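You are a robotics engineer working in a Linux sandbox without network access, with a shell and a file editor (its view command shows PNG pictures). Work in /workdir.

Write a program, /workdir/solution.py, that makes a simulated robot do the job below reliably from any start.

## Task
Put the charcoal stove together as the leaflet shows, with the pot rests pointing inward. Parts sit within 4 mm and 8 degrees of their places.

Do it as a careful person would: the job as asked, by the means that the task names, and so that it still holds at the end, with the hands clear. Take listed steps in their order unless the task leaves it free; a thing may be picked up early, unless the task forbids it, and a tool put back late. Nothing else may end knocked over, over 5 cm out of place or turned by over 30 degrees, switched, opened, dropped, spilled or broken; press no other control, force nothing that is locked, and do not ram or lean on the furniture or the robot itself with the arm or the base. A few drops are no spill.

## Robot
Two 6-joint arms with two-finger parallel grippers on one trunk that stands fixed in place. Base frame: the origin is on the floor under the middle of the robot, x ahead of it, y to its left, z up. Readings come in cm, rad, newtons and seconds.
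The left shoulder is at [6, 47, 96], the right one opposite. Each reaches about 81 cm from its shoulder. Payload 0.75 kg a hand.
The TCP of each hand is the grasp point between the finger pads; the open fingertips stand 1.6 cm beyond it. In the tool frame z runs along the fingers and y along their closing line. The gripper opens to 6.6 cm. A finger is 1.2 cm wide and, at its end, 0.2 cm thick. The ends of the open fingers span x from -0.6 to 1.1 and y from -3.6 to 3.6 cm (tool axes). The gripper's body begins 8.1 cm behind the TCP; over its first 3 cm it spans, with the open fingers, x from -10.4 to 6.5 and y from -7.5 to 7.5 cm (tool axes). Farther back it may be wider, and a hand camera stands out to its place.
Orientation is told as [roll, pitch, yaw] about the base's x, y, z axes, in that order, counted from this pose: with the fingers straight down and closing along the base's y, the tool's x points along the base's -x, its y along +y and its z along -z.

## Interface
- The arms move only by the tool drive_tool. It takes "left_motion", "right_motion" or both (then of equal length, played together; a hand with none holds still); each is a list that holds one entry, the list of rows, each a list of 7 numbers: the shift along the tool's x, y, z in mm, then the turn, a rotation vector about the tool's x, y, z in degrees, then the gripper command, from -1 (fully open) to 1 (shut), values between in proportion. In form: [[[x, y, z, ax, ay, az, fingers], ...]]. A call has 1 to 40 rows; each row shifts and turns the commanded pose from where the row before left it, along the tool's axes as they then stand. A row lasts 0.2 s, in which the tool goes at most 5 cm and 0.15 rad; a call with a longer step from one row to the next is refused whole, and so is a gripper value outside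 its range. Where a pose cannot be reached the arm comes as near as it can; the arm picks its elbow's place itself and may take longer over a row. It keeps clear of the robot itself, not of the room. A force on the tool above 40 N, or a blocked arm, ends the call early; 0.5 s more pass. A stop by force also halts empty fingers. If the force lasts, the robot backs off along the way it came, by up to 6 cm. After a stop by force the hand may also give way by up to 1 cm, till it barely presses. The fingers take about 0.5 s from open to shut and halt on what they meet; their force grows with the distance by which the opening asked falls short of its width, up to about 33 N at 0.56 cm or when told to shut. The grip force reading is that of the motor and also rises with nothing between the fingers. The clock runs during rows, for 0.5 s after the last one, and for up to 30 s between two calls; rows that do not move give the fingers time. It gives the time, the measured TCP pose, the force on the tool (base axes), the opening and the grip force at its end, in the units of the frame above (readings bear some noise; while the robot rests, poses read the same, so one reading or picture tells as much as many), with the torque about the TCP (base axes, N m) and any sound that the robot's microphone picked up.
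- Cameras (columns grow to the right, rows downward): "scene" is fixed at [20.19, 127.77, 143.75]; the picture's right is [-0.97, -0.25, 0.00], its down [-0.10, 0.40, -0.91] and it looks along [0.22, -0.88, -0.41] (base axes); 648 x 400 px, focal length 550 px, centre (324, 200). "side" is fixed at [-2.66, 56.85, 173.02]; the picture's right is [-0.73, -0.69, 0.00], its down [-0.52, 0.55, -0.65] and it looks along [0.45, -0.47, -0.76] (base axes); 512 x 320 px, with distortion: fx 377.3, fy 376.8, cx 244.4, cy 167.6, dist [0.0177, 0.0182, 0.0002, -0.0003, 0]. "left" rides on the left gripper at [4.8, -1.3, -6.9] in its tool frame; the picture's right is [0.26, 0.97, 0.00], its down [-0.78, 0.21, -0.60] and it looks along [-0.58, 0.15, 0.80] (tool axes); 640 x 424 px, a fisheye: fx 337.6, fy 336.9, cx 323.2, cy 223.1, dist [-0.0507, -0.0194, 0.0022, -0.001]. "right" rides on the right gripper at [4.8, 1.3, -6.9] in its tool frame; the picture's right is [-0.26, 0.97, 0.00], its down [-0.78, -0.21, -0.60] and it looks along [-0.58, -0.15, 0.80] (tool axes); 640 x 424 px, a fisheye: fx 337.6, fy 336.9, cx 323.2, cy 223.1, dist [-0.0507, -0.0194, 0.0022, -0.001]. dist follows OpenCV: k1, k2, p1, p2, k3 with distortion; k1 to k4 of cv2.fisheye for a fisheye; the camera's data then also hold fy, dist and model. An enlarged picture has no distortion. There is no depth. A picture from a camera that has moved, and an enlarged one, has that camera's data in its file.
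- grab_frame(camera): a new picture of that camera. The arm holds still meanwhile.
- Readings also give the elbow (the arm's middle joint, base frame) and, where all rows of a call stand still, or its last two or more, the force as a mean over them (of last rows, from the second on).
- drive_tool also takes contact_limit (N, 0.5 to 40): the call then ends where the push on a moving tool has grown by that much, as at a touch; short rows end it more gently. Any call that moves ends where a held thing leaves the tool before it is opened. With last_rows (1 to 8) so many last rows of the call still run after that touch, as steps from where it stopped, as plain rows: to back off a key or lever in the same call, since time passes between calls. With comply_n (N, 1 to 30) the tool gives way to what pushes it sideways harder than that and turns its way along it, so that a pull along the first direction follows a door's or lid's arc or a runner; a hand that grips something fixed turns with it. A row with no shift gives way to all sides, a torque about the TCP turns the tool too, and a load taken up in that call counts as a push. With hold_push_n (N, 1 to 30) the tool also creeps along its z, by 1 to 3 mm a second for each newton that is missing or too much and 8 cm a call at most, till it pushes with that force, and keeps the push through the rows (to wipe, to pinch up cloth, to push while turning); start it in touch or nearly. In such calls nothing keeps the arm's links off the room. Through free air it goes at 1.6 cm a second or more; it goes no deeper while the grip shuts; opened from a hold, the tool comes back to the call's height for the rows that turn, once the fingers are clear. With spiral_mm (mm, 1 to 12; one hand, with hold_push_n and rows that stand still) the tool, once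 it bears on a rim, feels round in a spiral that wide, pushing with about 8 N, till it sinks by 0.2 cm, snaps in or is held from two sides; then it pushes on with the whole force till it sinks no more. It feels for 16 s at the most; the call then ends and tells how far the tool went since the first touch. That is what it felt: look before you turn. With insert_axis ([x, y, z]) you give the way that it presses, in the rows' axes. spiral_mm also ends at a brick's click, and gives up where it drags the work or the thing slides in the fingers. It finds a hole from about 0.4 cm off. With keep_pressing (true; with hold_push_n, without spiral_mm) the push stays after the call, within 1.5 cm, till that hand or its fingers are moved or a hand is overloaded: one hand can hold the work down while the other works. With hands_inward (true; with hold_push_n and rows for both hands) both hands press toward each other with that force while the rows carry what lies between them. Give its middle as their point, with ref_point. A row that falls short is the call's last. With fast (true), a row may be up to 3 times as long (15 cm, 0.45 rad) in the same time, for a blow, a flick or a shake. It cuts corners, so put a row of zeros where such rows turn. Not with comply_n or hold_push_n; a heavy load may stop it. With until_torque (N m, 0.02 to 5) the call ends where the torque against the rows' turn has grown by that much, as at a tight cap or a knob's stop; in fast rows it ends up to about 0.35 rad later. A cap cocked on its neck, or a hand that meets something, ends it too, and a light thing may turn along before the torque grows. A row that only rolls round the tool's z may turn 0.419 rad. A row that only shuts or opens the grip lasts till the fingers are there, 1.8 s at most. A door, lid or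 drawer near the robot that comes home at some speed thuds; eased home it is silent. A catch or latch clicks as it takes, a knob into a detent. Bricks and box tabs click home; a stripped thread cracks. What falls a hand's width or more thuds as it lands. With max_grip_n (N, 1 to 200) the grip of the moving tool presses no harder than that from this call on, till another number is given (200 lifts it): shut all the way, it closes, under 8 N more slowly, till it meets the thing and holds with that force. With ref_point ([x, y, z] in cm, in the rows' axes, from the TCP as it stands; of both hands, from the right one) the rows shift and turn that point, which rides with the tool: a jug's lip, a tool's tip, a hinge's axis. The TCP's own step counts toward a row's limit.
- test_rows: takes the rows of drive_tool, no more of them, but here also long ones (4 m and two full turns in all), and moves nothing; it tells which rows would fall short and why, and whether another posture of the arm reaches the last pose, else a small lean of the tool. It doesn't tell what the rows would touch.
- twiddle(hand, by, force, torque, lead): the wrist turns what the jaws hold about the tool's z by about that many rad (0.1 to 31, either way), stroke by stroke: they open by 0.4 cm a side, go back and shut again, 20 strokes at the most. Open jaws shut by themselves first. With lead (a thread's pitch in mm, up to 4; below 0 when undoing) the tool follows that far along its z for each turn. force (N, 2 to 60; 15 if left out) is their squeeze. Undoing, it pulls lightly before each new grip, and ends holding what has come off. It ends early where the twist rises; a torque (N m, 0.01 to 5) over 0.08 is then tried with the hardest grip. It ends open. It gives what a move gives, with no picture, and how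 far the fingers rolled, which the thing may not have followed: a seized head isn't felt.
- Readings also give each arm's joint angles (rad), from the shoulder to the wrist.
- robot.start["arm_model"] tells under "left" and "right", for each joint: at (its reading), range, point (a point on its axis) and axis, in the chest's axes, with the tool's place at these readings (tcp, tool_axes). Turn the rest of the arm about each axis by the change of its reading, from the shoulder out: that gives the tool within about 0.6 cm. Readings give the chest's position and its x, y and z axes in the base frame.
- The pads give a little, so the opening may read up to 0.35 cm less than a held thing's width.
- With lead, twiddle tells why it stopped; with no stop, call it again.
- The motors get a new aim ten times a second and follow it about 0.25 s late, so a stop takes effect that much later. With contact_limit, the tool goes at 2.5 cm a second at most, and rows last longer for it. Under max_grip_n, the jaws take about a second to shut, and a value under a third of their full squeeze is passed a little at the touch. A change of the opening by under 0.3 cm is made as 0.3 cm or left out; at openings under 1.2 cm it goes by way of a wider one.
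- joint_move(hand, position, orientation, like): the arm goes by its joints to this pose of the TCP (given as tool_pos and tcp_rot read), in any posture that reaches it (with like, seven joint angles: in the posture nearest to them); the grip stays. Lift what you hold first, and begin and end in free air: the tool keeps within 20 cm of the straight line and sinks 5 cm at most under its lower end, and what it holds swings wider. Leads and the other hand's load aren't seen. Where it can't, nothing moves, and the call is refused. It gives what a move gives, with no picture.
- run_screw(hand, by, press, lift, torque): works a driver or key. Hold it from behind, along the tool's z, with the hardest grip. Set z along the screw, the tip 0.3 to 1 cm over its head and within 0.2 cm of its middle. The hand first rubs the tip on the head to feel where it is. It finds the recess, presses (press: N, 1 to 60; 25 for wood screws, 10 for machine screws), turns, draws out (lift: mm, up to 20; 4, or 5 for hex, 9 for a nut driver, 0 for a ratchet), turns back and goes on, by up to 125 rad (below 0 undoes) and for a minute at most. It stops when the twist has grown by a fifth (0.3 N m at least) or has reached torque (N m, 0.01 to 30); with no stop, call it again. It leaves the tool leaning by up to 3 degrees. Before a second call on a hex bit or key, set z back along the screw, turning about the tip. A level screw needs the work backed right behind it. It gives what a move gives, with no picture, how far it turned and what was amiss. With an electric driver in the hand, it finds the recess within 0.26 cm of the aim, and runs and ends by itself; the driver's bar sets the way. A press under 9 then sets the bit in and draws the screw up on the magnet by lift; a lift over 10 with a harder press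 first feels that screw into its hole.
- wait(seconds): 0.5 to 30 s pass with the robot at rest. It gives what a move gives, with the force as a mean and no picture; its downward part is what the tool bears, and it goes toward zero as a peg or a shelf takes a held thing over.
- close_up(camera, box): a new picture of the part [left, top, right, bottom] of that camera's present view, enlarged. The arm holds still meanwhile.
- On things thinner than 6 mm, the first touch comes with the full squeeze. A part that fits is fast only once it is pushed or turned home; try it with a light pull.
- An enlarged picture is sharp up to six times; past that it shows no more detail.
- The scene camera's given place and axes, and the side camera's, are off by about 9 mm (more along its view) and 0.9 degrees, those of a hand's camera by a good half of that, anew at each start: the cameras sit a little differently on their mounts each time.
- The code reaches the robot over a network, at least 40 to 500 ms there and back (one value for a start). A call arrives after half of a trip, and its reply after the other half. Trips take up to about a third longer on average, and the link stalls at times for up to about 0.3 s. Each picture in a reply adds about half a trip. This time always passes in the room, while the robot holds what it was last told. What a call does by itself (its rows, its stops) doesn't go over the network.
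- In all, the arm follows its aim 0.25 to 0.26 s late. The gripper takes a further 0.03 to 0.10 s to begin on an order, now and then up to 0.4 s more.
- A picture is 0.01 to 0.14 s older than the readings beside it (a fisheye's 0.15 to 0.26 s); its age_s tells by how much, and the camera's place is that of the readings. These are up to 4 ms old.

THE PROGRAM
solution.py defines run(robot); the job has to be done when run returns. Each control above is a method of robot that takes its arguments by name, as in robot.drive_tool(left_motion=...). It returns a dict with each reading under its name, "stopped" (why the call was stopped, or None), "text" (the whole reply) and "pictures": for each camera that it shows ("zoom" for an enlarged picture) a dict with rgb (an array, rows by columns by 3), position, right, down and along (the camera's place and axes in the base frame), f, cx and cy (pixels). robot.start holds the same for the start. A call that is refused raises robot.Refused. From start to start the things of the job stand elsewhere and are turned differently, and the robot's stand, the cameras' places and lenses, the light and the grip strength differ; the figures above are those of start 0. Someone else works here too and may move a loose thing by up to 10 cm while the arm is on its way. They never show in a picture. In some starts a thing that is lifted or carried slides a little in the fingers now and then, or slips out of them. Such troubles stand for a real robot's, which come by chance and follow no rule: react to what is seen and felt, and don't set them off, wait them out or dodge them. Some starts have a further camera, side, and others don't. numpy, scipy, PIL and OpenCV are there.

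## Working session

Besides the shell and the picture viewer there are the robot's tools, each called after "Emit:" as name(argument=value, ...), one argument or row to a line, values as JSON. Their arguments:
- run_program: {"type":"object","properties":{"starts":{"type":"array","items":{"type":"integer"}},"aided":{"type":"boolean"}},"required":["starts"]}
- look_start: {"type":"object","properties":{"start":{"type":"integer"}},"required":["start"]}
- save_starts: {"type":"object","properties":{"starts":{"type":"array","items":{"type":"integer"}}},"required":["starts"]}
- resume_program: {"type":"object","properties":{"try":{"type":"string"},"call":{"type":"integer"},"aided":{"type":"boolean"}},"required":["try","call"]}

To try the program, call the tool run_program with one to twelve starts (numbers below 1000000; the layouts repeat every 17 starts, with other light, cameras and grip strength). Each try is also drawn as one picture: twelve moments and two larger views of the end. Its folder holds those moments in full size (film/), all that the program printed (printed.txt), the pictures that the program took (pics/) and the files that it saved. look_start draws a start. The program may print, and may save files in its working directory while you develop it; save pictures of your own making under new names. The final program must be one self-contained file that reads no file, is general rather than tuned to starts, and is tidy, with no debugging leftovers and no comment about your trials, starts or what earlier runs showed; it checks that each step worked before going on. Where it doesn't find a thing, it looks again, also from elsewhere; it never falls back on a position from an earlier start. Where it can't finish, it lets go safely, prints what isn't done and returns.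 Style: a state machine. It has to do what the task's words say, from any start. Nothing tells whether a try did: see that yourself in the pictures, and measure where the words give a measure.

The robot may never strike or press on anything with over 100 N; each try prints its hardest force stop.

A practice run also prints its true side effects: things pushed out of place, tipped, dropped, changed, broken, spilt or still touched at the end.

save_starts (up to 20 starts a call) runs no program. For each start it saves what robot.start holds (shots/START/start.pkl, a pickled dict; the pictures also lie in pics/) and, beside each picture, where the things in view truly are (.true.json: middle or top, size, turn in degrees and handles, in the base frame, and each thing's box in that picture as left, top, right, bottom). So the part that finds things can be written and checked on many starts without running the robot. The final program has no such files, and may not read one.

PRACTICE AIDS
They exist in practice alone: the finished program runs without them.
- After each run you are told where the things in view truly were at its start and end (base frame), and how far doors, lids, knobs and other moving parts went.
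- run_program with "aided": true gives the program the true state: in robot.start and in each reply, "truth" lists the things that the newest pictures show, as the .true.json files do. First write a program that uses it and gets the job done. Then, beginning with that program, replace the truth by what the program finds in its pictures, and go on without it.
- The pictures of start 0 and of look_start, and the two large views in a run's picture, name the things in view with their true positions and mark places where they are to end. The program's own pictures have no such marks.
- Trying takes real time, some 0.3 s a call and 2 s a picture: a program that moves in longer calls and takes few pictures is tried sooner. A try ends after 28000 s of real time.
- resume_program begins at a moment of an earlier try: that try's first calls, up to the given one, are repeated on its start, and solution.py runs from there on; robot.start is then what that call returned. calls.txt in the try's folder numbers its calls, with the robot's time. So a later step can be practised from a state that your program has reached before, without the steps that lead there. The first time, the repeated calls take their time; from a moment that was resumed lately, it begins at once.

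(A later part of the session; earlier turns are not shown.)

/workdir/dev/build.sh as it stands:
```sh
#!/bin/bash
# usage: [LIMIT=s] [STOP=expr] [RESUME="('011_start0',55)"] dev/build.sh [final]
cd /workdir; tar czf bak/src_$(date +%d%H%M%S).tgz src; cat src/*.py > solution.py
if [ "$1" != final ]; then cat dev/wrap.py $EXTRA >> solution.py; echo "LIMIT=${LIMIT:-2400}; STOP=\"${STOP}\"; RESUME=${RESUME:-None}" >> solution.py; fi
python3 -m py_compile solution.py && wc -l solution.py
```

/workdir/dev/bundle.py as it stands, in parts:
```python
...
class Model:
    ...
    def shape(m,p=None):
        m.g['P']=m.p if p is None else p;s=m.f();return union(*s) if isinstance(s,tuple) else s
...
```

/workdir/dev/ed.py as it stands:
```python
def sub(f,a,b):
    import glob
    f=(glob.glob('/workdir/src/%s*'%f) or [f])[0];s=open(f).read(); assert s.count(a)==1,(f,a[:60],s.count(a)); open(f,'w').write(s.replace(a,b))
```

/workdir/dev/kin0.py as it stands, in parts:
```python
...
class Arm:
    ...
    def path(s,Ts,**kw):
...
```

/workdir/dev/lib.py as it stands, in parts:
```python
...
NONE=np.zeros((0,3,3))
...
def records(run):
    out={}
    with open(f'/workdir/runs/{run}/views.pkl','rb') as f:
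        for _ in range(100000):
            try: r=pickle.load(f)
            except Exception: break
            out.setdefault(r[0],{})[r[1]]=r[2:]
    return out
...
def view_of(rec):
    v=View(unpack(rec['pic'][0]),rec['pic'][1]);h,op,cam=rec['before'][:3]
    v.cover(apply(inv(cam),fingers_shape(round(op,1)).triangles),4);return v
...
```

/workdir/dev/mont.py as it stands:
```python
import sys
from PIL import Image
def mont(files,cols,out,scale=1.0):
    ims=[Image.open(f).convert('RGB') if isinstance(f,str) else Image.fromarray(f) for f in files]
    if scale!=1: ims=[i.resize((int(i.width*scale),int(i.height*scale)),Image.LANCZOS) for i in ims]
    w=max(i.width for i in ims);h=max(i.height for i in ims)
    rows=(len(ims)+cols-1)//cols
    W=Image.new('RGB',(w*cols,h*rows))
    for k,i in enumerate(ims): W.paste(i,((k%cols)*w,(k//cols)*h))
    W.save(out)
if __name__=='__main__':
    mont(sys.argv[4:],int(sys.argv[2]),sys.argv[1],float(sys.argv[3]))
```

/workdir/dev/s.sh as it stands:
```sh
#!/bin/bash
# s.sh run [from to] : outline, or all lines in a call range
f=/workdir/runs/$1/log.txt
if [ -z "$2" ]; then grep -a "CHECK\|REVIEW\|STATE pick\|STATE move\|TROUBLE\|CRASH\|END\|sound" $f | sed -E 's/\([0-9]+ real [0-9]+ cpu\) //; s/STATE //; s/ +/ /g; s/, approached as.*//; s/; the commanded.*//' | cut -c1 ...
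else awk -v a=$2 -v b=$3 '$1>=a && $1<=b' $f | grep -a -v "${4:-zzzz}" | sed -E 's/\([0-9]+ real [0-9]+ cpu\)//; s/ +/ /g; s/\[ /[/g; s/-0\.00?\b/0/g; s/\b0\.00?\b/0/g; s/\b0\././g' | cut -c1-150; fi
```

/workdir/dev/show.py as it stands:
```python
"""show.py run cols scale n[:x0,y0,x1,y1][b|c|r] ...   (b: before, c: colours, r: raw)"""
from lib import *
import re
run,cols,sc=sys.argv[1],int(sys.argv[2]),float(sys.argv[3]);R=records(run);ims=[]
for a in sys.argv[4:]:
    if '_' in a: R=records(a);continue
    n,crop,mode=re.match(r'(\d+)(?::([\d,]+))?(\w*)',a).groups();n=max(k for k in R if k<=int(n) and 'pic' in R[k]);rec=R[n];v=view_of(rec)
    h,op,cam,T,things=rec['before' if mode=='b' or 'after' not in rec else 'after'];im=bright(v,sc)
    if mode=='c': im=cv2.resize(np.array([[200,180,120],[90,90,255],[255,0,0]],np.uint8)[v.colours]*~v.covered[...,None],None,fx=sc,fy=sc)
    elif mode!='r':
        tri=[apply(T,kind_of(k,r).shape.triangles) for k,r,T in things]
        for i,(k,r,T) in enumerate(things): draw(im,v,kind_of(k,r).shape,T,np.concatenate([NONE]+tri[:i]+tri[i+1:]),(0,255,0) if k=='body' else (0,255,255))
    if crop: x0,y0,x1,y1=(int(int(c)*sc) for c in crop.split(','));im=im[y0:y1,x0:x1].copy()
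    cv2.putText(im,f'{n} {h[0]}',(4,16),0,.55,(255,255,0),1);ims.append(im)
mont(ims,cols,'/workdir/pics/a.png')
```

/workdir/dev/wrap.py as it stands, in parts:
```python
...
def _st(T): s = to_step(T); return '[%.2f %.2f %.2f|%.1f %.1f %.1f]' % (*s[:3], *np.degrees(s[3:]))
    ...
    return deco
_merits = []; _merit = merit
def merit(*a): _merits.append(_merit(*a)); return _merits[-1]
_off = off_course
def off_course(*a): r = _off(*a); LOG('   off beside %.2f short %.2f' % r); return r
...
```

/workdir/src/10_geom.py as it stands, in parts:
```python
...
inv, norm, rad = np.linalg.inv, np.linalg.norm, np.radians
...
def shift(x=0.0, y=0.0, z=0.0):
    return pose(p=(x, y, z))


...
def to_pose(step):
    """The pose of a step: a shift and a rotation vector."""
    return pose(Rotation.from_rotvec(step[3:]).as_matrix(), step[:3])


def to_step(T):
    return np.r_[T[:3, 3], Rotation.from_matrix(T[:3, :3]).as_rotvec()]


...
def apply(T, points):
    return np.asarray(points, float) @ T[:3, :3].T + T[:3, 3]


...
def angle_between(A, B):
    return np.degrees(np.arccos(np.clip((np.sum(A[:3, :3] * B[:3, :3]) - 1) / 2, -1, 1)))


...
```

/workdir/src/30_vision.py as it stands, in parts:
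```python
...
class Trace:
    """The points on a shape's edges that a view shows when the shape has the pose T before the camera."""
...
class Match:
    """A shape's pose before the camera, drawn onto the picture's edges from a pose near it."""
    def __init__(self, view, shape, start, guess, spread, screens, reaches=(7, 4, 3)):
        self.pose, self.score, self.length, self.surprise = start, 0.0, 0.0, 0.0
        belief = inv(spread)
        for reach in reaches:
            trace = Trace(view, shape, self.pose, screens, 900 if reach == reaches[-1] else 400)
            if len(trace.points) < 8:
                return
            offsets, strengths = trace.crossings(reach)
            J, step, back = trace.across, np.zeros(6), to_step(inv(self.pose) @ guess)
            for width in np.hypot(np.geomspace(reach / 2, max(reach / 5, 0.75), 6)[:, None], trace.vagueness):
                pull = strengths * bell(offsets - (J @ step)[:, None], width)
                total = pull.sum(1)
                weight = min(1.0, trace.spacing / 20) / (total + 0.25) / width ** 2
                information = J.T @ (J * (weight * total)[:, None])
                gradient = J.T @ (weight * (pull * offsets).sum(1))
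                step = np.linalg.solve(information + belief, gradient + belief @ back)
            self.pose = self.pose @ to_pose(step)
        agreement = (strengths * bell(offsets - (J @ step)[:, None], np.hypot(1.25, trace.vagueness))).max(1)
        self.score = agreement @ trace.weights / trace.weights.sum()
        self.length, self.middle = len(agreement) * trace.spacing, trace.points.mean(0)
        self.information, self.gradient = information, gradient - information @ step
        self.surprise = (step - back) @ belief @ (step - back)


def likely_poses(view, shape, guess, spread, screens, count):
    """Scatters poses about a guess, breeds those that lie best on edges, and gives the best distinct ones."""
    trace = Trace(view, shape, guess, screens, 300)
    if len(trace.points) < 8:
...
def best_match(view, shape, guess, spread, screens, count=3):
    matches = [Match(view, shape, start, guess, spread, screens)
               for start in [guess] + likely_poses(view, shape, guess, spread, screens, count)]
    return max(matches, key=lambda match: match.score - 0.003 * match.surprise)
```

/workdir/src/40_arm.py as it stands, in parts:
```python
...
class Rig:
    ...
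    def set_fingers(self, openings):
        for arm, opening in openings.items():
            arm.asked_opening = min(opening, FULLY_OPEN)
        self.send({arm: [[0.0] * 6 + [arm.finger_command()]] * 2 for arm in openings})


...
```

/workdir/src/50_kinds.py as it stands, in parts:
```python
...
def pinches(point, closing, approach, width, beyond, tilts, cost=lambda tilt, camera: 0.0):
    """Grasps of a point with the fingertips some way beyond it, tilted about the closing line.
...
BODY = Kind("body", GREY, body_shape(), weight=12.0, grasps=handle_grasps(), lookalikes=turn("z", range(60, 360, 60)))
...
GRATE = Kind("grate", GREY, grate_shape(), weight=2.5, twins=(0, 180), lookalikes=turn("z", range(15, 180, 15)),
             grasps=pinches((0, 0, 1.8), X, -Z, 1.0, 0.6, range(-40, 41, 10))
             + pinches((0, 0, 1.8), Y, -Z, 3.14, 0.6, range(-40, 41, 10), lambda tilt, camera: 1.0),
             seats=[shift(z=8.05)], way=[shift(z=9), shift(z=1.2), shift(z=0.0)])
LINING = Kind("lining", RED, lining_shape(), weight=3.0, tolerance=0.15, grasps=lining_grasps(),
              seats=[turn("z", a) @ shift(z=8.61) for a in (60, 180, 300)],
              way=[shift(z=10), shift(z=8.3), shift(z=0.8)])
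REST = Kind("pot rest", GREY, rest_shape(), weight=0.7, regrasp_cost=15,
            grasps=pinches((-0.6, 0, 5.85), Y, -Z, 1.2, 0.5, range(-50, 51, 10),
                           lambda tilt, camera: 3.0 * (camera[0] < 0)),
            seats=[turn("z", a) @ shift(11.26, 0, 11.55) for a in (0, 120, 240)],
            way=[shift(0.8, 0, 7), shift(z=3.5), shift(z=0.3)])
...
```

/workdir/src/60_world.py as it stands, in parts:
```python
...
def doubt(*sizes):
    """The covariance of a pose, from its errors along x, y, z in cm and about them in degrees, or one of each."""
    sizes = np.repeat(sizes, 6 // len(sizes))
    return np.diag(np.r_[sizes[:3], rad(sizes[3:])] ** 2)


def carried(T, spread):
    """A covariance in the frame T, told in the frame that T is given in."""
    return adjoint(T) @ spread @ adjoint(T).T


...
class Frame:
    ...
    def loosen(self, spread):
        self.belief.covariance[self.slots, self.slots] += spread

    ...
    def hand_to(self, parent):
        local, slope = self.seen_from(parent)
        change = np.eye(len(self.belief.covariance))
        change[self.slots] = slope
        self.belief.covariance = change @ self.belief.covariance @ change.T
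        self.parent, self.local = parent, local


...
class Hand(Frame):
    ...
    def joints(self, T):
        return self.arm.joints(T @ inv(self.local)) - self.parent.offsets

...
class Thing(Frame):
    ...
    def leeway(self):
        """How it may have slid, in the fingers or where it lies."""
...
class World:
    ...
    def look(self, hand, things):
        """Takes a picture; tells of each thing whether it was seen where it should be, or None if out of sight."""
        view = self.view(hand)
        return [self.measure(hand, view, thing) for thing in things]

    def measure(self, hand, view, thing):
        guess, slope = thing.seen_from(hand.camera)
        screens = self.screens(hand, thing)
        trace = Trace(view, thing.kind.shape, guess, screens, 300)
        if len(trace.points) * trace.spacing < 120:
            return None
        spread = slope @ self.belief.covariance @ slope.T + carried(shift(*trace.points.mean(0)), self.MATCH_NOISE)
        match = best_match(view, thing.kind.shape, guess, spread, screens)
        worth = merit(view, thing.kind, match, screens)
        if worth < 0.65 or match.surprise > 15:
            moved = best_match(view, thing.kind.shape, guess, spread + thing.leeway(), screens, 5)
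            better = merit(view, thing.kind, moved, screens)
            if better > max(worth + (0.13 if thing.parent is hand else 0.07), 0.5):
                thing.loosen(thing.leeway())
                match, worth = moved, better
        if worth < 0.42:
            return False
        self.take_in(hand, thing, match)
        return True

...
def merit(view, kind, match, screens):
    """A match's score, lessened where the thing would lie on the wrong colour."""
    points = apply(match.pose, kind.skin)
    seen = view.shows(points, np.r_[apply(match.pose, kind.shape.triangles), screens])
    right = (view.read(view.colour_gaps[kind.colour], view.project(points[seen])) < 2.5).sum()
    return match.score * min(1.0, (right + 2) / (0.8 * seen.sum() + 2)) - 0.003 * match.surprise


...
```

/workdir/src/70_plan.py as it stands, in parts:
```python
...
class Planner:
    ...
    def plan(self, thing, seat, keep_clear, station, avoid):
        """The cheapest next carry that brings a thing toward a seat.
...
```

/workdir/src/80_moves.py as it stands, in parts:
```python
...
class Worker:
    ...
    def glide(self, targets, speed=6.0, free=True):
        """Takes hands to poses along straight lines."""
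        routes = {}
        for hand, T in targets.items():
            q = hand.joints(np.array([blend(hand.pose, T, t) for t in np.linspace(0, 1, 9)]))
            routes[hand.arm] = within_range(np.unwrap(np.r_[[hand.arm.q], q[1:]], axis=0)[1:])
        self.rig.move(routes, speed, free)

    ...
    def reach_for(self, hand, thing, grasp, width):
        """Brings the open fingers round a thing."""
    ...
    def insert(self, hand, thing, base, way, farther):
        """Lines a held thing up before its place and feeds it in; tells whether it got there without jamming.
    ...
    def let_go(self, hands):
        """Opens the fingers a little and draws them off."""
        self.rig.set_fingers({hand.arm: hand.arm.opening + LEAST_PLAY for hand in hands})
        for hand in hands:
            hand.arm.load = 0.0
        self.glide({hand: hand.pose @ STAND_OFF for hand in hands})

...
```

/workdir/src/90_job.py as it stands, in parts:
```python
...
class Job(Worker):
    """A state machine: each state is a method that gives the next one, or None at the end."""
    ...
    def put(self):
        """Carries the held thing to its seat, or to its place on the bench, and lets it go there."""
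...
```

```bash
cd /workdir; dev/s.sh 019_start0 199 216 move; echo; dev/s.sh 019_start9 386 394 move; echo; dev/s.sh 019_start9 428 440 move; cd dev; timeout 100 python3 show.py 019_start0 2 1 204 206 019_start9 391 439 && echo ok
```

```text
199 320s see l body True [.74] [-.26 .24 .02|.4 -.1 -.7] 
199 320s WORLD 74.15 body(35.3 -.3 35) linin(68.1 44.0 -83) linin(41.1 40.8 32) linin(53.9 25.1 79) grate(50.6 60.2 107) ash p(29.7 -4.2 35) shutt(41.
199 320s STATE choose 
199 320s STATE pick grate left to body [. . 9.] cost 0 at [50.6 60.2 75.4] tilt 10 [. -.2 2.8]
200 322s fingers [('l', 2.1, 2.1, 0)]
202 328s see l grate True [.5 .51] [-.12 0 -.15|.1 .1 0] 
204 330s see l grate True [.42 .41] [-.02 0 -.01|-.1 0 -.1] 
204 330s off beside .23 short -.05
206 332s see l grate False [.34 .36] [0 0 0|0 0 0] 
206 332s TROUBLE the grate isn't where it was
206 332s STATE recover 
207 333s fingers [('l', 3.2, 3.2, 0)]
208 336s STATE check 
210 339s fingers [('l', 6.6, 6.6, .1)]
211 339s see l grate True [.72] [0 -.02 -.09|0 .1 0] 
211 339s STATE choose 
211 339s STATE pick grate left to body [. . 9.] cost 0 at [50.6 60.1 75.3] tilt 10 [. -.2 2.8]
212 341s fingers [('l', 2.1, 2.14, .1)]
214 344s see l grate True [.48 .5 ] [-.06 .03 -.12|.1 0 0] 
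216 346s see l grate False [.42 .42] [0 0 0|0 0 0] 
216 346s TROUBLE the grate isn't where it was
216 346s STATE recover 

386 758s see r pot rest True [.88] [-.09 0 .01|.4 .2 -.1] 
386 758s off beside .17 short -.03
388 760s see r pot rest True [.69] [.07 .02 0|-.1 .3 .1] 
388 760s off beside .12 short -.06
389 763s fingers [('r', 0, 1.16, 25.3)]
391 766s see r pot rest False [.42 .52] [0 0 0|0 0 0] grip[-.07 0 -.08|0 -.4 0]
391 766s TROUBLE the pot rest doesn't show in the fingers
391 766s STATE recover 
392 769s STATE check 
392 769s STATE choose 
392 769s STATE put 

429 838s see r pot rest True [.88] [.05 .04 .06|.8 .5 .3] grip[.04 -.01 -.11|.8 -1.6 .2]
429 838s STATE put 
431 844s see r pot rest True [.79] [.01 0 .01|-.2 0 -.1] grip[.05 -.02 -.12|.6 -1.6 .2]
431 844s see r body None [] [0 0 0|0 0 0] 
433 847s see r pot rest True [.79] [-.03 -.01 .03|-.1 .6 .1] grip[.06 -.02 -.13|.5 -2.2 0]
433 847s see r body None [] [0 0 0|0 0 0] 
433 847s off beside .35 short .50
435 850s see r pot rest True [.8] [-.02 0 .03|-.1 .4 .1] grip[.07 -.02 -.14|.5 -2.6 -.1]
435 850s see r body None [] [0 0 0|0 0 0] 
435 850s off beside .13 short .07
437 852s see r pot rest True [.81] [-.03 0 .03|0 .5 0] grip[.07 -.02 -.15|.5 -3.1 -.1]
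437 852s see r body None [] [0 0 0|0 0 0] 
437 852s off beside .03 short .22
439 855s see r pot rest True [.8] [0 0 0|-.1 0 0] grip[.08 -.02 -.15|.5 -3.1 -.2]
439 855s see r body False [. .] [0 0 0|0 0 0] 
439 855s TROUBLE the body isn't where it was
439 855s STATE recover 
440 857s STATE check 
ok
```

View /workdir/pics/a.png

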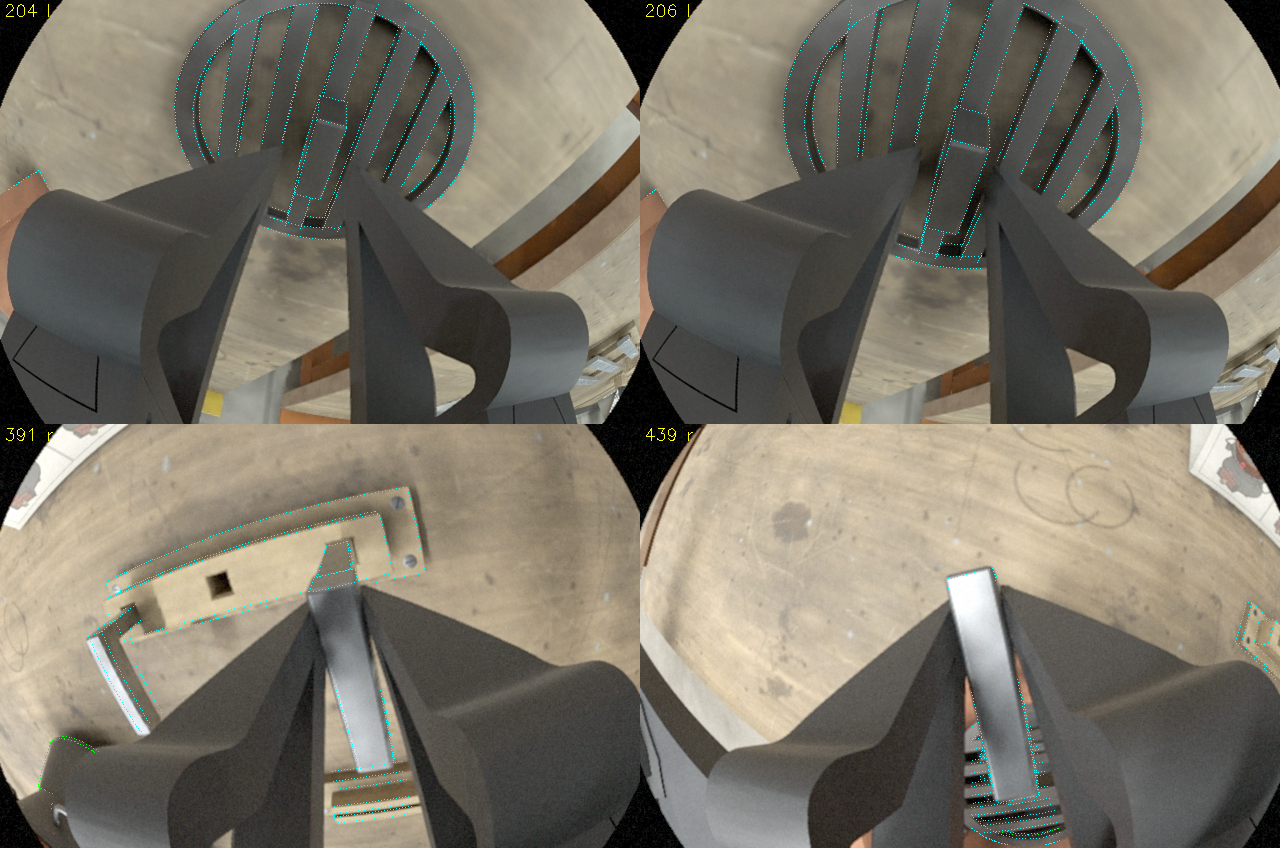

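```bash
cd /workdir/dev; cat > a_vis.py <<'EOF'
from lib import *
R=records('019_start9');rec=R[439];cam=rec['before'][2];v=view_of(rec)
lin=np.concatenate([apply(T,LINING.shape.triangles) for T in LINING.seats])
def sig(sh,T,scr,p):
    t=Trace(v,sh,T,scr,900)
    if len(t.points)<8: return 0,9
    J=t.across;I=J.T@J*min(1,t.spacing/20)*.5
    C=inv(I+inv(carried(shift(*p),doubt(.4,1.5))));C=carried(shift(*-np.array(p)),C)
    return len(J)*t.spacing,np.sqrt(np.linalg.eigvalsh(C[:2,:2]).max())
for side in (0,1):
  for x in (-.6,-1.6,-2.6,-3.6):
    out=[]
    for tilt in range(-40,51,10):
        g=pinches((x,0,5.85),Y,-Z,1.2,.5,[tilt])[side][0];E=REST.seats[0]@REST.way[1];Tr=inv(g@cam);Tb=Tr@inv(E)
        a=sig(REST.shape,Tr,NONE,(0,0,0));b=sig(BODY.shape,Tb,np.r_[apply(Tb,lin),apply(Tr,REST.shape.triangles)],(11.26,0,14.7))
        out.append('%4d %.1f/%.1f'%(b[0],10*min(b[1],.99),10*min(a[1],.99)))
    print('cam%+.0f'%np.sign(g[0,0]),x,'lean%+.1f'%-g[0,2],'|'.join(out))
for run,n,k in (('019_start0',204,GRATE),('019_start0',206,GRATE),('019_start9',391,REST)):
    rec=records(run)[n];v=view_of(rec);T=min([T for a,_,T in rec['before'][4] if a==k.name],key=lambda T:norm(T[:3,3]))
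    m=Match(v,k.shape,T,T,doubt(.1,1),NONE);print(n,round(m.score,2),round(merit(v,k,m,NONE),2))
EOF
timeout 200 python3 a_vis.py; cd ..; dev/s.sh 019_start1 | sed -n 8,20p;  dev/s.sh 019_start3 | head -24
```

```text
cam-1 -0.6 lean+0.8  173 2.3/0.4|   0 9.9/0.6|   0 9.9/0.7|  91 2.1/0.8| 122 1.5/1.0| 260 1.0/1.1| 265 0.8/1.2| 549 1.1/1.3|1155 0.5/0.9|1126 0.4/0.5
cam-1 -1.6 lean+0.8  232 2.5/0.5| 180 1.9/0.7| 157 2.7/0.8| 197 1.6/0.8| 228 1.4/0.9| 173 2.1/1.1| 299 1.5/1.2| 530 1.3/1.2| 931 1.1/1.3| 985 0.4/0.6
cam-1 -2.6 lean+0.8  295 2.1/0.6| 366 2.0/0.9| 252 1.9/0.9| 222 1.7/0.9| 253 1.5/1.0| 249 1.8/1.0| 377 1.3/1.2| 761 1.2/1.2| 957 0.6/1.2| 981 0.4/1.2
cam-1 -3.6 lean+0.8  291 2.9/0.9| 413 2.5/0.9| 394 1.5/1.1| 384 1.4/1.1| 342 1.5/1.1| 327 1.4/1.0| 508 1.2/1.3| 876 0.8/1.2| 905 0.6/1.2| 984 0.4/1.1
cam+1 -0.6 lean+0.8    0 9.9/1.2| 174 0.9/1.3| 768 0.3/0.6|1297 0.2/0.5|1886 0.2/0.6|2289 0.2/0.6|2343 0.2/0.7|2107 0.3/0.6|1824 0.3/0.6|1282 0.4/1.0
cam+1 -1.6 lean+0.8  141 2.7/1.2| 276 0.6/1.2| 886 0.3/1.2|1180 0.2/0.5|1685 0.2/0.5|2126 0.2/0.5|2033 0.2/0.5|1839 0.2/0.5|1548 0.3/0.9| 968 0.5/0.9
cam+1 -2.6 lean+0.8  184 1.5/1.2| 241 0.6/1.2| 496 0.3/1.1|1033 0.2/0.7|1481 0.2/0.5|1887 0.2/0.5|1715 0.2/0.4|1618 0.3/0.6|1150 0.7/0.7| 826 0.9/0.7
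cam+1 -3.6 lean+0.8  188 1.1/1.4| 265 0.9/1.3| 362 0.7/1.2| 849 0.2/1.1|1311 0.2/0.5|1313 0.2/0.5|1341 0.4/0.6|1074 0.7/0.5| 878 0.8/0.5| 695 1.0/0.5
204 0.75 0.41
206 0.73 0.39
391 0.75 0.41
184 288s pick lining left to body [ 3. 6. 13.] cost 2.7 at [51.3 23.3 77.8] tilt 21 [ 9.5 -0.4 7.7]
218 340s CHECK lining 0 [0.04 0.10 0.25|0.9 -0.4 -0.0]
218 340s pick lining left to body [-7. 0. 13.] cost 5.4 at [54.8 43.3 77.8] tilt 36 [ 9.2 -2.2 7.7]
257 392s CHECK lining 1 [-0.19 -0.02 0.13|0.3 -0.0 -0.2]
257 392s pick lining left to body [ 3. -6. 13.] cost 8.3 at [36.1 50.9 77.8] tilt 62 [8.2 4.6 7.5]
269 412s TROUBLE left hand out of reach
272 416s TROUBLE left hand out of reach
283 431s TROUBLE the body isn't where it was
294 460s TROUBLE the body isn't where it was
305 490s TROUBLE the body isn't where it was
312 515s TROUBLE the body isn't where it was
319 541s TROUBLE the body isn't where it was
326 567s TROUBLE the body isn't where it was
33 81s pick grate right to BENCH [ 46. -54. 1.] cost 7.8 at [32.2 -0.1 75.6] tilt 0 [0. 0.4 2.8]
38 96s TROUBLE the grate isn't where it was
49 123s pick grate right to BENCH [ 46. -54. 1.] cost 7.8 at [35.8 -6. 75.3] tilt 0 [0. 0.4 2.8]
79 179s pick ash pan right to body [-7. 0. 4.] cost 4.2 at [ 38.4 -25.9 75.2] tilt 10 [-9.1 0. 2.4]
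96 207s TROUBLE right hand out of reach
110 235s TROUBLE stopped in row 5 (right hand): the arm was blocked (hand on something outside)
114 252s TROUBLE right hand out of reach
117 258s TROUBLE right hand out of reach
120 266s TROUBLE right hand out of reach
123 275s TROUBLE right hand out of reach
126 280s TROUBLE right hand out of reach
129 289s TROUBLE right hand out of reach
132 297s TROUBLE right hand out of reach
135 303s TROUBLE right hand out of reach
138 311s TROUBLE right hand out of reach
141 320s TROUBLE stopped in row 21 (right hand): the held thing left the tool
146 330s pick ash pan right to BENCH [ 36. -21. 1.] cost 10.7 at [ 36.8 -25.8 75.2] tilt 0 [-9. 0. 2.4]
178 383s pick ash pan right to body [-7. 0. 4.] cost 7.4 at [ 35.4 -20.9 75.2] tilt 20 [-10. 0. 2.2]
191 418s TROUBLE right hand out of reach
210 454s pick ash pan right to body [-7. 0. 4.] cost 7.9 at [ 31. -10.5 75.2] tilt 20 [-10. 0. 2.2]
224 474s TROUBLE the ash pan doesn't show in the fingers
230 493s TROUBLE right hand out of reach
249 530s pick ash pan right to BENCH [ 36. -21. 1.] cost 10.7 at [ 31. -10.4 75.2] tilt 0 [-9. 0. 2.4]
280 580s pick ash pan right to BENCH [ 36. -21. 1.] cost 10.7 at [ 35.5 -21. 75.2] tilt 0 [-9. 0. 2.4]
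```

```bash
cd /workdir; dev/s.sh 019_start1 262 295 "off\|STATE" | grep -v "see . [gp]"; echo; dev/s.sh 019_start3 91 114 "off\|STATE"; sed -n '96,97p' runs/019_start3/calls.txt | cut -c1-300
```

```text
262 403s see l lining True [.86] [.02 .07 .04|0 -.1 0] 
263 405s move l [41.4 52.1 81. ] err [.04 -.05 -. ] F [4. 3. -1.]
264 405s see l lining True [.84] [-.03 -.01 .03|0 -.1 0] 
265 407s fingers [('l', 0, 1.68, 33.5)]
266 409s move l [41.1 52.1 85.2] err [-.2 . .04] F [4. 2. -6.]
267 409s see l lining True [.9] [-.03 .06 .01|-1.3 .6 -.2] grip[.23 .09 -.01|1.0 -.8 -.7]
268 412s !! drive_tool time: 411.5 | left_tool_pos: [41.87, 52.24, 100.54] | left_tcp_rot: [-.604, -.953, -1.445] | left_ft_force: [-.4, -.4, -5.9] | 
269 412s !! joint_move time: 412.4 | left_tool_pos: [41.74, 52.43, 100.38] | left_tcp_rot: [-.62, -.932, -1.431] | left_ft_force: [1.9, .8, -4.5] | le
269 412s TROUBLE left hand out of reach, approached as far as the arm can
270 414s move l [43. 52.5 103.1] err [-.27 .2 -.17] F [-. . -5.]
271 415s !! drive_tool time: 415.3 | left_tool_pos: [42.92, 52.43, 103.5] | left_tcp_rot: [-.532, -.876, -1.437] | left_ft_force: [1.2, 0, -6.5] | lef
272 416s !! joint_move time: 416.1 | left_tool_pos: [42.93, 52.42, 103.5] | left_tcp_rot: [-.529, -.878, -1.44] | left_ft_force: [-3.0, -1.5, -4.6] | 
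272 416s TROUBLE left hand out of reach, approached as far as the arm can
273 418s move l [44.7 52.3 106.6] err [.01 .01 .04] F [. . -6.]
274 424s move l [45.2 -3.9 100. ] err [-.02 -.03 -.66] F [1. -1. -2.]
275 424s see l lining True [.87] [0 .05 .03|.5 .5 -.2] grip[-.06 .02 -.03|.1 .7 -.2]
275 424s see l body None [] [0 0 0|0 0 0] 
276 426s move l [45.5 -3.7 99.8] err [.36 .16 .37] F [5. -3. -4.]
277 426s see l lining True [.9] [.01 .01 .02|0 .1 0] grip[-.08 .03 -.04|.1 .8 -.2]
277 426s see l body None [] [0 0 0|0 0 0] 
278 428s move l [45.4 -3.7 98.4] err [.27 .22 -.36] F [1. -1. -2.]
279 428s see l lining True [.9] [.01 0 .01|0 0 0] grip[-.08 .03 -.05|.1 .8 -.3]
279 428s see l body None [] [0 0 0|0 0 0] 
280 429s move l [45.1 -3.7 98.4] err [-.07 .18 -.35] F [1. -1. -6.]
281 429s see l lining True [.9] [0 0 0|0 0 0] grip[-.08 .04 -.05|.1 .8 -.3]
281 429s see l body None [] [0 0 0|0 0 0] 
282 431s move l [45.1 -3.9 98.6] err [-.02 -. -.17] F [. . -6.]
283 431s see l lining True [.9] [0 0 0|0 0 0] grip[-.08 .04 -.05|.1 .8 -.3]
283 431s see l body False [. .] [0 0 0|0 0 0] 
283 431s TROUBLE the body isn't where it was
284 433s move l [45. -4. 102.8] err [-.06 -.01 .04] F [-. . -7.]
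285 439s move l [20.7 45.8 109.5] err [-.26 -.22 .51] F [2. -. -1.]
286 444s move r [25.8 .3 99.4] err [-.52 .48 -1.38] F [-2. -6. -2.]
287 444s see r body True [.71] [-.05 -.06 -.02|.2 0 -.1] 
288 451s move r [20.7 -45.7 108.8] err [-.3 .31 -.16] F [2. 1. 3.]
289 457s move l [45. -3.9 98.6] err [-.16 .02 -1.9 ] F [-6. 4. -4.]
290 457s see l lining True [.9] [.01 0 -.01|0 -.1 0] grip[0 0 0|-.1 -.1 .1]
290 457s see l body None [] [0 0 0|0 0 0] 
291 458s move l [45.2 -4. 99.2] err [.06 -.04 -.26] F [6. -6. -4.]
292 458s see l lining True [.91] [0 0 0|0 -.1 0] grip[.01 0 0|-.1 -.1 .1]
292 458s see l body None [] [0 0 0|0 0 0] 
293 460s move l [45.1 -3.9 98.6] err [-.05 -. -.16] F [2. -2. -2.]
294 460s see l lining True [.91] [0 0 0|0 0 0] grip[.01 0 0|-.1 -.1 .1]
294 460s see l body False [. .] [0 0 0|0 0 0] 
294 460s TROUBLE the body isn't where it was
295 462s move l [45. -3.9 102.7] err [-. .05 -.03] F [1. . -6.]

91 198s fingers [('r', 0, 2.13, 24.1)]
92 200s move r [31. -24.5 80.4] err [-.1 -.17 -.06] F [-. -1. -4.]
93 200s see r ash pan True [.68] [-.13 0 -1.78|1.6 13.6 .2] grip[-.06 -.06 .03|-1.6 13.7 .1]
94 205s move r [21.6 -4.5 80.5] err [-.09 -.27 -.28] F [. 1. 2.]
95 205s see r ash pan True [.44 .7 ] [.22 -.12 -1.94|7.3 13.7 -1.6] grip[-.45 -.10 .36|-8.1 27.5 3.5]
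95 205s see r body True [.75] [.02 .20 .15|.1 -.2 -.6] 
96 207s !! drive_tool time: 206.9 | left_tool_pos: [20.63, 46.2, 108.79] | left_tcp_rot: [-.01, -.018, 0] | left_ft_force: [.4, -.2, .3] | left_ft_tor
96 207s TROUBLE right hand out of reach, approached as far as the arm can
97 209s move r [21.6 -4.1 83.9] err [-.03 .34 -.25] F [-. -2. -4.]
99 221s move r [41. -26.4 80.4] err [.33 .52 .53] F [2. -1. 2.]
100 221s see r ash pan True [.18 .84] [-.45 -.34 -2.30|2.1 16.9 -3.0] grip[-.01 .01 -.05|-1.4 17.1 1.5]
101 224s move r [40.4 -26.5 79.7] err [-.37 .45 -.31] F [-4. -1. 1.]
102 224s see r ash pan False [.26 .49] [0 0 0|0 0 0] grip[-.01 .01 -.05|-1.4 17.1 1.5]
103 226s move r [40.7 -26.9 79.5] err [-.1 .12 .08] F [-3. -. 1.]
104 226s see r ash pan True [.34 .52] [-.18 0 -1.60|3.2 11.7 -.6] grip[-.08 .02 -.05|-4.7 28.8 2.9]
105 228s move r [40.7 -27.1 79.1] err [-.07 -. .01] F [-4. -1. 2.]
106 228s see r ash pan False [.41 .15] [0 0 0|0 0 0] grip[-.08 .02 -.05|-4.7 28.8 2.9]
107 231s move r [40.8 -27.1 78.2] err [.12 .05 .12] F [-3. -1. 1.]
108 231s see r ash pan True [.48 .12] [.02 -.01 .04|-.2 -.2 -.1] grip[-.10 .01 -.04|-4.5 28.6 2.8]
109 234s !! drive_tool time: 233.9 | left_tool_pos: [20.63, 46.2, 108.79] | left_tcp_rot: [-.01, -.018, 0] | left_ft_force: [-.2, -.1, .1] | left_ft_t
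110 235s !! joint_move time: 235.0 | left_tool_pos: [20.63, 46.2, 108.79] | left_tcp_rot: [-.01, -.018, 0] | left_ft_force: [0, .2, -.9] | left_ft_tor
110 235s TROUBLE stopped in row 5 (right hand): the arm was blocked (hand on something outside); the commanded pose is now the measured one
111 237s move r [40.6 -27.7 81.6] err [-.18 -.7 -.55] F [4. 1. -4.]
113 251s !! drive_tool time: 251.1 | left_tool_pos: [20.63, 46.2, 108.79] | left_tcp_rot: [-.01, -.018, 0] | left_ft_force: [.1, .4, .3] | left_ft_tor
114 252s !! joint_move time: 252.1 | left_tool_pos: [20.63, 46.2, 108.79] | left_tcp_rot: [-.01, -.018, 0] | left_ft_force: [.3, -.1, -.3] | left_ft_t
114 252s TROUBLE right hand out of reach, approached as far as the arm can
96 206.9 s drive_tool
97 209.4 s drive_tool
```

```bash
cd /workdir/dev; grep -a "ash pan" ../runs/019_start3/log.txt | grep -a "grip\|pick" | sed -E 's/.*STATE pick.*tilt/PICK tilt/; s/ +see r ash pan//; s/\] \[.*grip/] /' | awk '{printf "%s; ", $0} /PICK/{print ""}' | cut -c1-420 | head -12; timeout 100 python3 show.py 019_start3 3 .75 90 93 95 100 104 108 && echo ok
```

```text
PICK tilt 10 [-9.1  0.   2.4]; 
93 200s True [0.68] [-0.06 -0.06 0.03|-1.6 13.7 0.1]; 95 205s True [0.44 0.7 ] [-0.45 -0.10 0.36|-8.1 27.5 3.5]; 100 221s True [0.18 0.84] [-0.01 0.01 -0.05|-1.4 17.1 1.5]; 102 224s False [0.26 0.49] [-0.01 0.01 -0.05|-1.4 17.1 1.5]; 104 226s True [0.34 0.52] [-0.08 0.02 -0.05|-4.7 28.8 2.9]; 106 228s False [0.41 0.15] [-0.08 0.02 -0.05|-4.7 28.8 2.9]; 108 231s True [0.48 0.12] [-0.10 0.01 -0.04|-4.5 28.6 2.8]; PICK 
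160 350s True [0.71] [-0.06 -0.05 -0.07|-1.5 13.5 -0.2]; 163 361s True [0.21 0.71] [0.17 -0.11 -0.09|-8.9 27.0 1.0]; 165 364s True [0.81] [0.16 -0.10 -0.10|-9.3 26.8 1.2]; 167 366s True [0.79] [0.16 -0.10 -0.10|-9.5 26.9 1.3]; 169 369s True [0.8] [0.16 -0.10 -0.10|-9.6 26.8 1.3]; 171 371s True [0.8] [0.17 -0.09 -0.10|-9.6 26.9 1.4]; 173 374s True [0.83] [0.17 -0.09 -0.11|-9.7 27.0 1.4]; PICK tilt 20 [-10.    0.    2.
188 404s True [0.56 0.6 ] [0.08 -0.05 0.23|-1.2 -13.6 -2.1]; 195 434s True [0.2 0.6] [0.07 -0.07 -0.09|-5.8 -12.6 -3.7]; 197 436s True [0.69] [0.06 -0.07 -0.20|-6.5 -12.2 -3.7]; 199 438s True [0.7] [0.05 -0.07 -0.22|-6.7 -12.2 -3.7]; 201 441s True [0.71] [0.05 -0.07 -0.24|-6.8 -12.5 -3.7]; 203 443s True [0.72] [0.06 -0.07 -0.24|-6.9 -12.6 -3.8]; 205 446s True [0.77] [0.06 -0.07 -0.25|-7.0 -12.6 -3.8]; PICK tilt 20 [-
224 474s False [0.41 0.47] [0.03 0.00 -0.04|0.0 -0.1 0.0]; 228 490s True [0.57 0.64] [-0.04 -0.03 0.26|-1.9 -14.7 -3.4]; 234 508s True [0.37 0.59] [0.04 -0.08 -0.20|-6.2 -1.0 -1.7]; 236 511s True [0.6  0.61] [0.04 -0.08 -0.21|-6.4 -1.1 -1.8]; 238 513s True [0.59 0.59] [0.04 -0.08 -0.21|-6.4 -1.2 -1.8]; 240 516s True [0.6 0.6] [0.04 -0.08 -0.21|-6.5 -1.3 -1.8]; 242 518s True [0.62 0.62] [0.04 -0.09 -0.21|-6.5 -1.5 -1.
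263 554s True [0.72] [0.02 -0.05 0.02|-1.4 13.6 -0.1]; 265 558s True [0.2  0.74] [-0.01 -0.09 0.02|-7.1 27.4 1.0]; 267 561s True [0.81] [-0.00 -0.09 0.01|-7.3 27.4 1.1]; 269 563s True [0.81] [-0.01 -0.08 0.00|-7.4 27.4 1.1]; 271 566s True [0.79] [-0.00 -0.08 0.00|-7.5 27.4 1.1]; 273 568s True [0.8] [-0.00 -0.08 -0.00|-7.5 27.5 1.1]; 275 570s True [0.82] [-0.00 -0.08 -0.01|-7.5 27.6 1.2]; PICK tilt 0 [-9.   0.   2.4];
290 595s True [0.67] [-0.11 -0.06 -0.08|-1.9 13.4 -0.2]; 292 598s True [0.24 0.79] [-0.09 -0.09 -0.11|-7.4 27.0 0.9]; 294 600s True [0.81] [-0.09 -0.09 -0.12|-7.7 27.5 1.0]; 296 603s True [0.8] [-0.09 -0.08 -0.13|-7.9 27.6 1.1]; 298 605s True [0.79] [-0.09 -0.08 -0.13|-8.0 27.7 1.1]; 300 608s True [0.81] [-0.09 -0.08 -0.13|-8.0 27.8 1.2]; 302 610s True [0.82] [-0.09 -0.08 -0.13|-8.1 27.8 1.2]; PICK tilt 0 [-9.   0.  
317 634s True [0.54 0.78] [-0.10 -0.08 0.13|-4.6 13.1 -0.4]; 319 637s True [0.38 0.8 ] [-0.11 -0.09 0.14|-8.7 21.2 1.0]; 321 640s True [0.8] [-0.12 -0.09 0.14|-8.7 21.2 0.9]; 323 642s True [0.8] [-0.12 -0.09 0.14|-8.7 21.2 0.9]; 325 645s True [0.8] [-0.12 -0.08 0.14|-8.7 21.3 0.9]; 327 647s True [0.8] [-0.12 -0.08 0.14|-8.7 21.3 0.9]; 329 650s True [0.81] [-0.11 -0.08 0.13|-8.7 21.3 0.9]; PICK tilt 0 [-9.   0.   2.4]
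344 674s True [0.75] [-0.04 -0.01 -0.05|2.9 13.8 0.1]; 346 677s True [0.31 0.77] [-0.05 -0.02 -0.05|8.6 25.8 -1.5]; 348 680s True [0.79] [-0.05 -0.03 -0.05|8.9 26.4 -1.8]; 350 682s True [0.8] [-0.05 -0.03 -0.05|9.0 26.5 -1.9]; 352 684s True [0.77] [-0.05 -0.04 -0.05|9.0 26.6 -2.0]; 354 687s True [0.79] [-0.05 -0.04 -0.05|9.1 26.8 -2.0]; 356 690s True [0.74] [0.00 -0.04 -0.02|9.0 27.5 -2.2]; PICK tilt 0 [-9.   0.   2.
371 714s True [0.62 0.67] [-0.22 -0.02 0.12|3.9 13.3 0.5]; 373 717s True [0.37 0.78] [-0.08 -0.03 -0.03|8.9 24.0 -1.5]; 375 720s True [0.78] [-0.08 -0.03 -0.04|9.0 24.5 -1.7]; 377 722s True [0.77] [-0.08 -0.04 -0.04|9.2 24.8 -1.8]; 379 724s True [0.75] [-0.08 -0.04 -0.04|9.2 24.9 -1.9]; 381 727s True [0.78] [-0.08 -0.04 -0.04|9.3 25.0 -1.9]; 383 729s True [0.78] [-0.08 -0.04 -0.05|9.3 25.1 -2.0]; PICK tilt 0 [-9.   0
398 753s True [0.65] [-0.04 -0.06 0.08|-1.1 13.7 0.1]; 400 756s True [0.2  0.76] [0.04 -0.09 -0.04|-6.0 27.6 0.8]; 402 759s True [0.8] [0.04 -0.08 -0.05|-6.5 28.6 1.0]; 404 762s True [0.82] [0.04 -0.08 -0.05|-6.7 28.8 1.1]; 406 764s True [0.8] [0.04 -0.08 -0.05|-6.8 28.9 1.2]; 408 767s True [0.82] [0.04 -0.08 -0.06|-6.9 28.9 1.2]; 410 769s True [0.8] [0.04 -0.08 -0.06|-7.0 28.9 1.2]; PICK tilt 0 [-9.   0.   2.4]; 
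425 793s True [0.65 0.71] [-0.16 -0.05 -0.02|0.3 14.1 0.0]; 427 796s True [0.21 0.8 ] [-0.06 -0.05 -0.13|3.1 28.1 -0.9]; 429 799s True [0.27 0.79] [-0.05 -0.03 -0.16|5.5 43.5 -2.2]; 431 802s True [0.65 0.86] [-0.06 -0.03 -0.16|8.2 46.9 -3.8]; 433 804s True [0.87] [-0.07 -0.03 -0.15|8.7 47.4 -4.0]; 435 806s True [0.89] [-0.07 -0.03 -0.15|8.8 47.5 -4.1]; 437 809s True [0.88] [-0.07 -0.03 -0.15|9.0 48.1 -4.2]; 439 811s 
ok
```

View /workdir/pics/a.png

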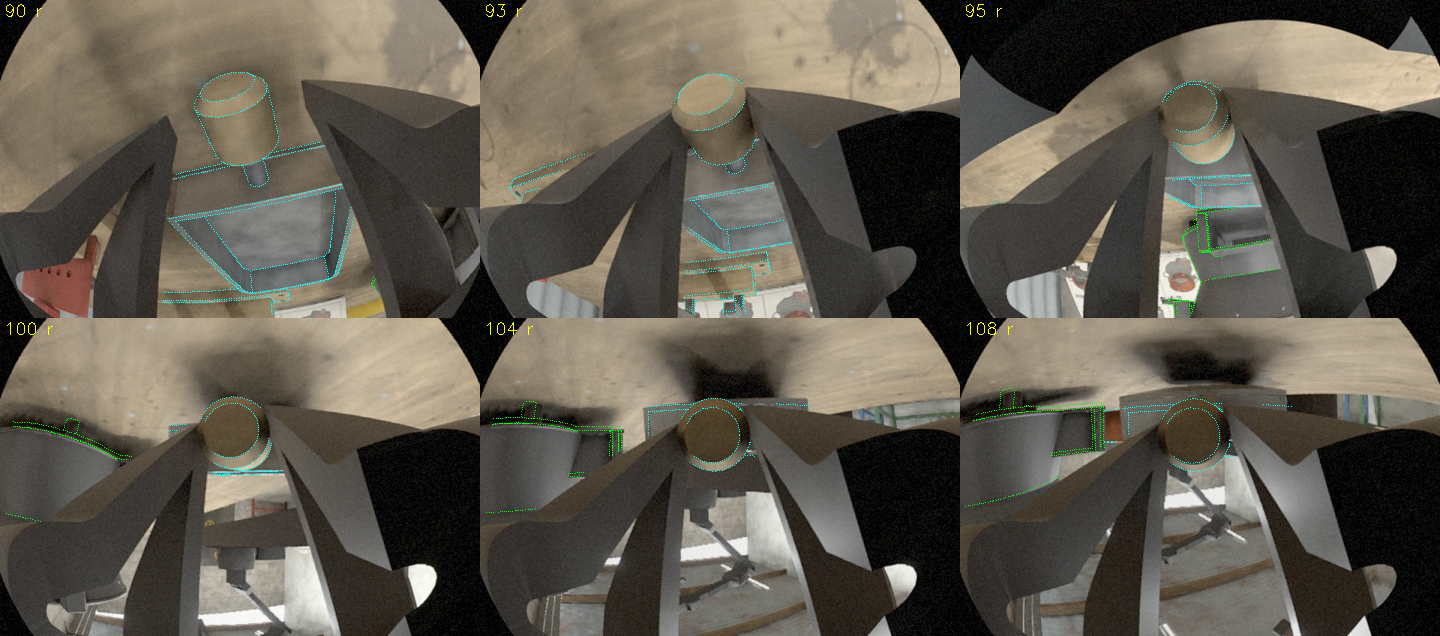

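```bash
cd /workdir; for r in 012_start1 012_start4 013_start1 013_start13 013_start4 014_start1 014_start4 014_start9 019_start0 019_start1 019_start9 019_start3; do echo $r $(grep -a "fingers \[('.', 0.0, 2.[01]" runs/$r/log.txt | head -1 | cut -d'[' -f2) $(grep -a "ash pan.*grip" runs/$r/log.txt | sed -n '2p' | sed 's/.*grip//'); done; grep -a "fingers \[('.', 0.0" runs/019_start3/log.txt | cut -d'[' -f2 | tr '\n' ' '
```

```text
012_start1 ('r', 0.0, 2.11, 33.4)] [0.30 -0.04 -0.32|-0.2 0.1 -0.1]
012_start4 ('r', 0.0, 2.1, 29.9)] [0.05 -0.01 -0.18|-0.9 4.5 -0.2]
013_start1 ('r', 0.0, 2.11, 32.8)] [0.19 -0.00 -0.31|-0.6 0.7 -0.5]
013_start13 ('r', 0.0, 2.11, 25.8)] [0.22 0.01 -0.24|-0.2 0.0 -0.3]
013_start4 ('r', 0.0, 2.1, 29.1)] [0.24 -0.02 -0.22|-0.4 0.2 0.1]
014_start1 ('r', 0.0, 2.11, 33.0)] [0.09 0.03 -0.17|-0.4 -0.1 -0.3]
014_start4 ('r', 0.0, 2.1, 30.1)] [0.08 0.01 -0.20|-0.4 0.3 -0.1]
014_start9 ('r', 0.0, 2.12, 25.6)] [0.43 -0.02 -0.19|-0.2 -0.3 -0.3]
019_start0 ('r', 0.0, 2.11, 32.8)] [0.08 -0.01 -0.17|0.3 0.2 0.2]
019_start1 ('l', 0.0, 2.11, 32.9)] [0.04 0.01 -0.13|0.3 -0.0 0.3]
019_start9 ('r', 0.0, 2.12, 25.2)] [-0.07 -0.01 -0.02|-0.2 0.5 -0.1]
019_start3 ('r', 0.0, 2.13, 24.1)] [-0.45 -0.10 0.36|-8.1 27.5 3.5]
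('r', 0.0, 0.97, 24.2)] ('r', 0.0, 2.13, 24.1)] ('r', 0.0, 2.13, 24.0)] ('r', 0.0, 2.13, 24.0)] ('r', 0.0, 2.13, 23.9)] ('r', 0.0, 2.13, 24.4)] ('r', 0.0, 2.13, 24.5)] ('r', 0.0, 2.13, 23.4)] ('r', 0.0, 2.13, 24.2)] ('r', 0.0, 2.13, 24.3)] ('r', 0.0, 2.13, 24.1)] ('r', 0.0, 2.13, 24.1)] 
```

```bash
cd /workdir; cat > /tmp/e.py <<'EOF'
import sys; sys.path.insert(0,'dev')
from ed import sub
sub('60','''        worth = merit(view, thing.kind, match, screens)
        if worth < 0.65 or match.surprise > 15:
            moved = best_match(view, thing.kind.shape, guess, spread + thing.leeway(), screens, 5)
            better = merit(view, thing.kind, moved, screens)
            if better > max(worth + (0.13 if thing.parent is hand else 0.07), 0.5):
                thing.loosen(thing.leeway())
                match, worth = moved, better
        if worth < 0.42:
            return False
''','''        if match.worth < 0.65 or match.surprise > 15:
            moved = best_match(view, thing.kind.shape, guess, spread + thing.leeway(), screens, 5)
            if moved.worth > max(match.worth + (0.13 if thing.parent is hand else 0.07), 0.5):
                thing.loosen(thing.leeway())
                match = moved
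        if match.worth < 0.45:
            return False if len(trace.points) * trace.spacing > 300 else None
''')
sub('30','''        self.surprise = (step - back) @ belief @ (step - back)
''','''        self.surprise = (step - back) @ belief @ (step - back)

    @property
    def worth(self):
        return self.score - 0.003 * self.surprise
''')
sub('30','key=lambda match: match.score - 0.003 * match.surprise)','key=lambda match: match.worth)')
sub('dev/wrap.py','''_merits = []; _merit = merit
def merit(*a): _merits.append(_merit(*a)); return _merits[-1]
''','''_merits = []; _best = best_match
def best_match(*a): m = _best(*a); _merits.append(m.worth); return m
''')
EOF
python3 /tmp/e.py; cat > dev/x_pan.py <<'EOF'
def _pick(J):
    W = J.world; th = J.plan.thing; h = J.plan.hand
    def knob(b, t): return [g for g in pinches((-9.2, 0, 1.27), Y, -Z, 2.2, b, [t]) if g[0][0, 0] < 0][0][:2]
    def wall(y, d): return min(pinches((-6.05, y, 2.38), X, -Z, 0.27, d, [0]), key=lambda g: abs(h.joints(th.pose @ g[0])[5]))[:2]
    for name, mk in (('knob .9 t10', lambda: knob(.9, -10)), ('knob .5 t10', lambda: knob(.5, -10)), ('knob .9 t35', lambda: knob(.9, -35)), ('wall 2 1.4', lambda: wall(2, 1.4)), ('wall 1.5 0.9', lambda: wall(1.5, .9))):
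        g, w = mk(); J.plan.grasp = g
        J.reach_for(h, th, g, w); T0 = th.pose
        J.rig.set_fingers({h.arm: 0}); th.hand_to(h); th.local = to_pose(to_step(th.local @ g) * (1, 0, 1, 0, 1, 0)) @ inv(g); th.loosen(th.leeway()); h.arm.load = 1.0
        H = h.pose; J.glide({h: shift(z=1.8) @ H}); W.look(h, [th])
        out = [name, 'z', g[:3, 2].round(2), h.arm.opening, _st(shift(-.35, 0, -1) @ th.local @ g @ shift(.35, 0, 1))]
        for n in (21, 18, 15, 12, 9):
            if angle_between(th.local @ g, np.eye(4)) > 4.5: break
            r = SPY.drive_tool(right_motion=[[[0.] * 6 + [1.]] * 6], max_grip_n=n); th.loosen(th.leeway()); W.look(h, [th])
            out.append('%s:%.1f' % (r['right_gripper_force'], angle_between(th.local @ g, np.eye(4))))
        print(*out)
        J.glide({h: H}, free=False); SPY.drive_tool(right_motion=[[[0.] * 6 + [1.]] * 2], max_grip_n=200)
        th.hand_to(W.bench); th.put(W.bench, inv(W.bench.pose) @ T0, th.leeway()); J.let_go([h]); W.look(h, [th])
Job.pick = _pick
EOF
RESUME="('019_start3',79)" EXTRA=dev/x_pan.py LIMIT=900 dev/build.sh
```

```text
2006 solution.py
```

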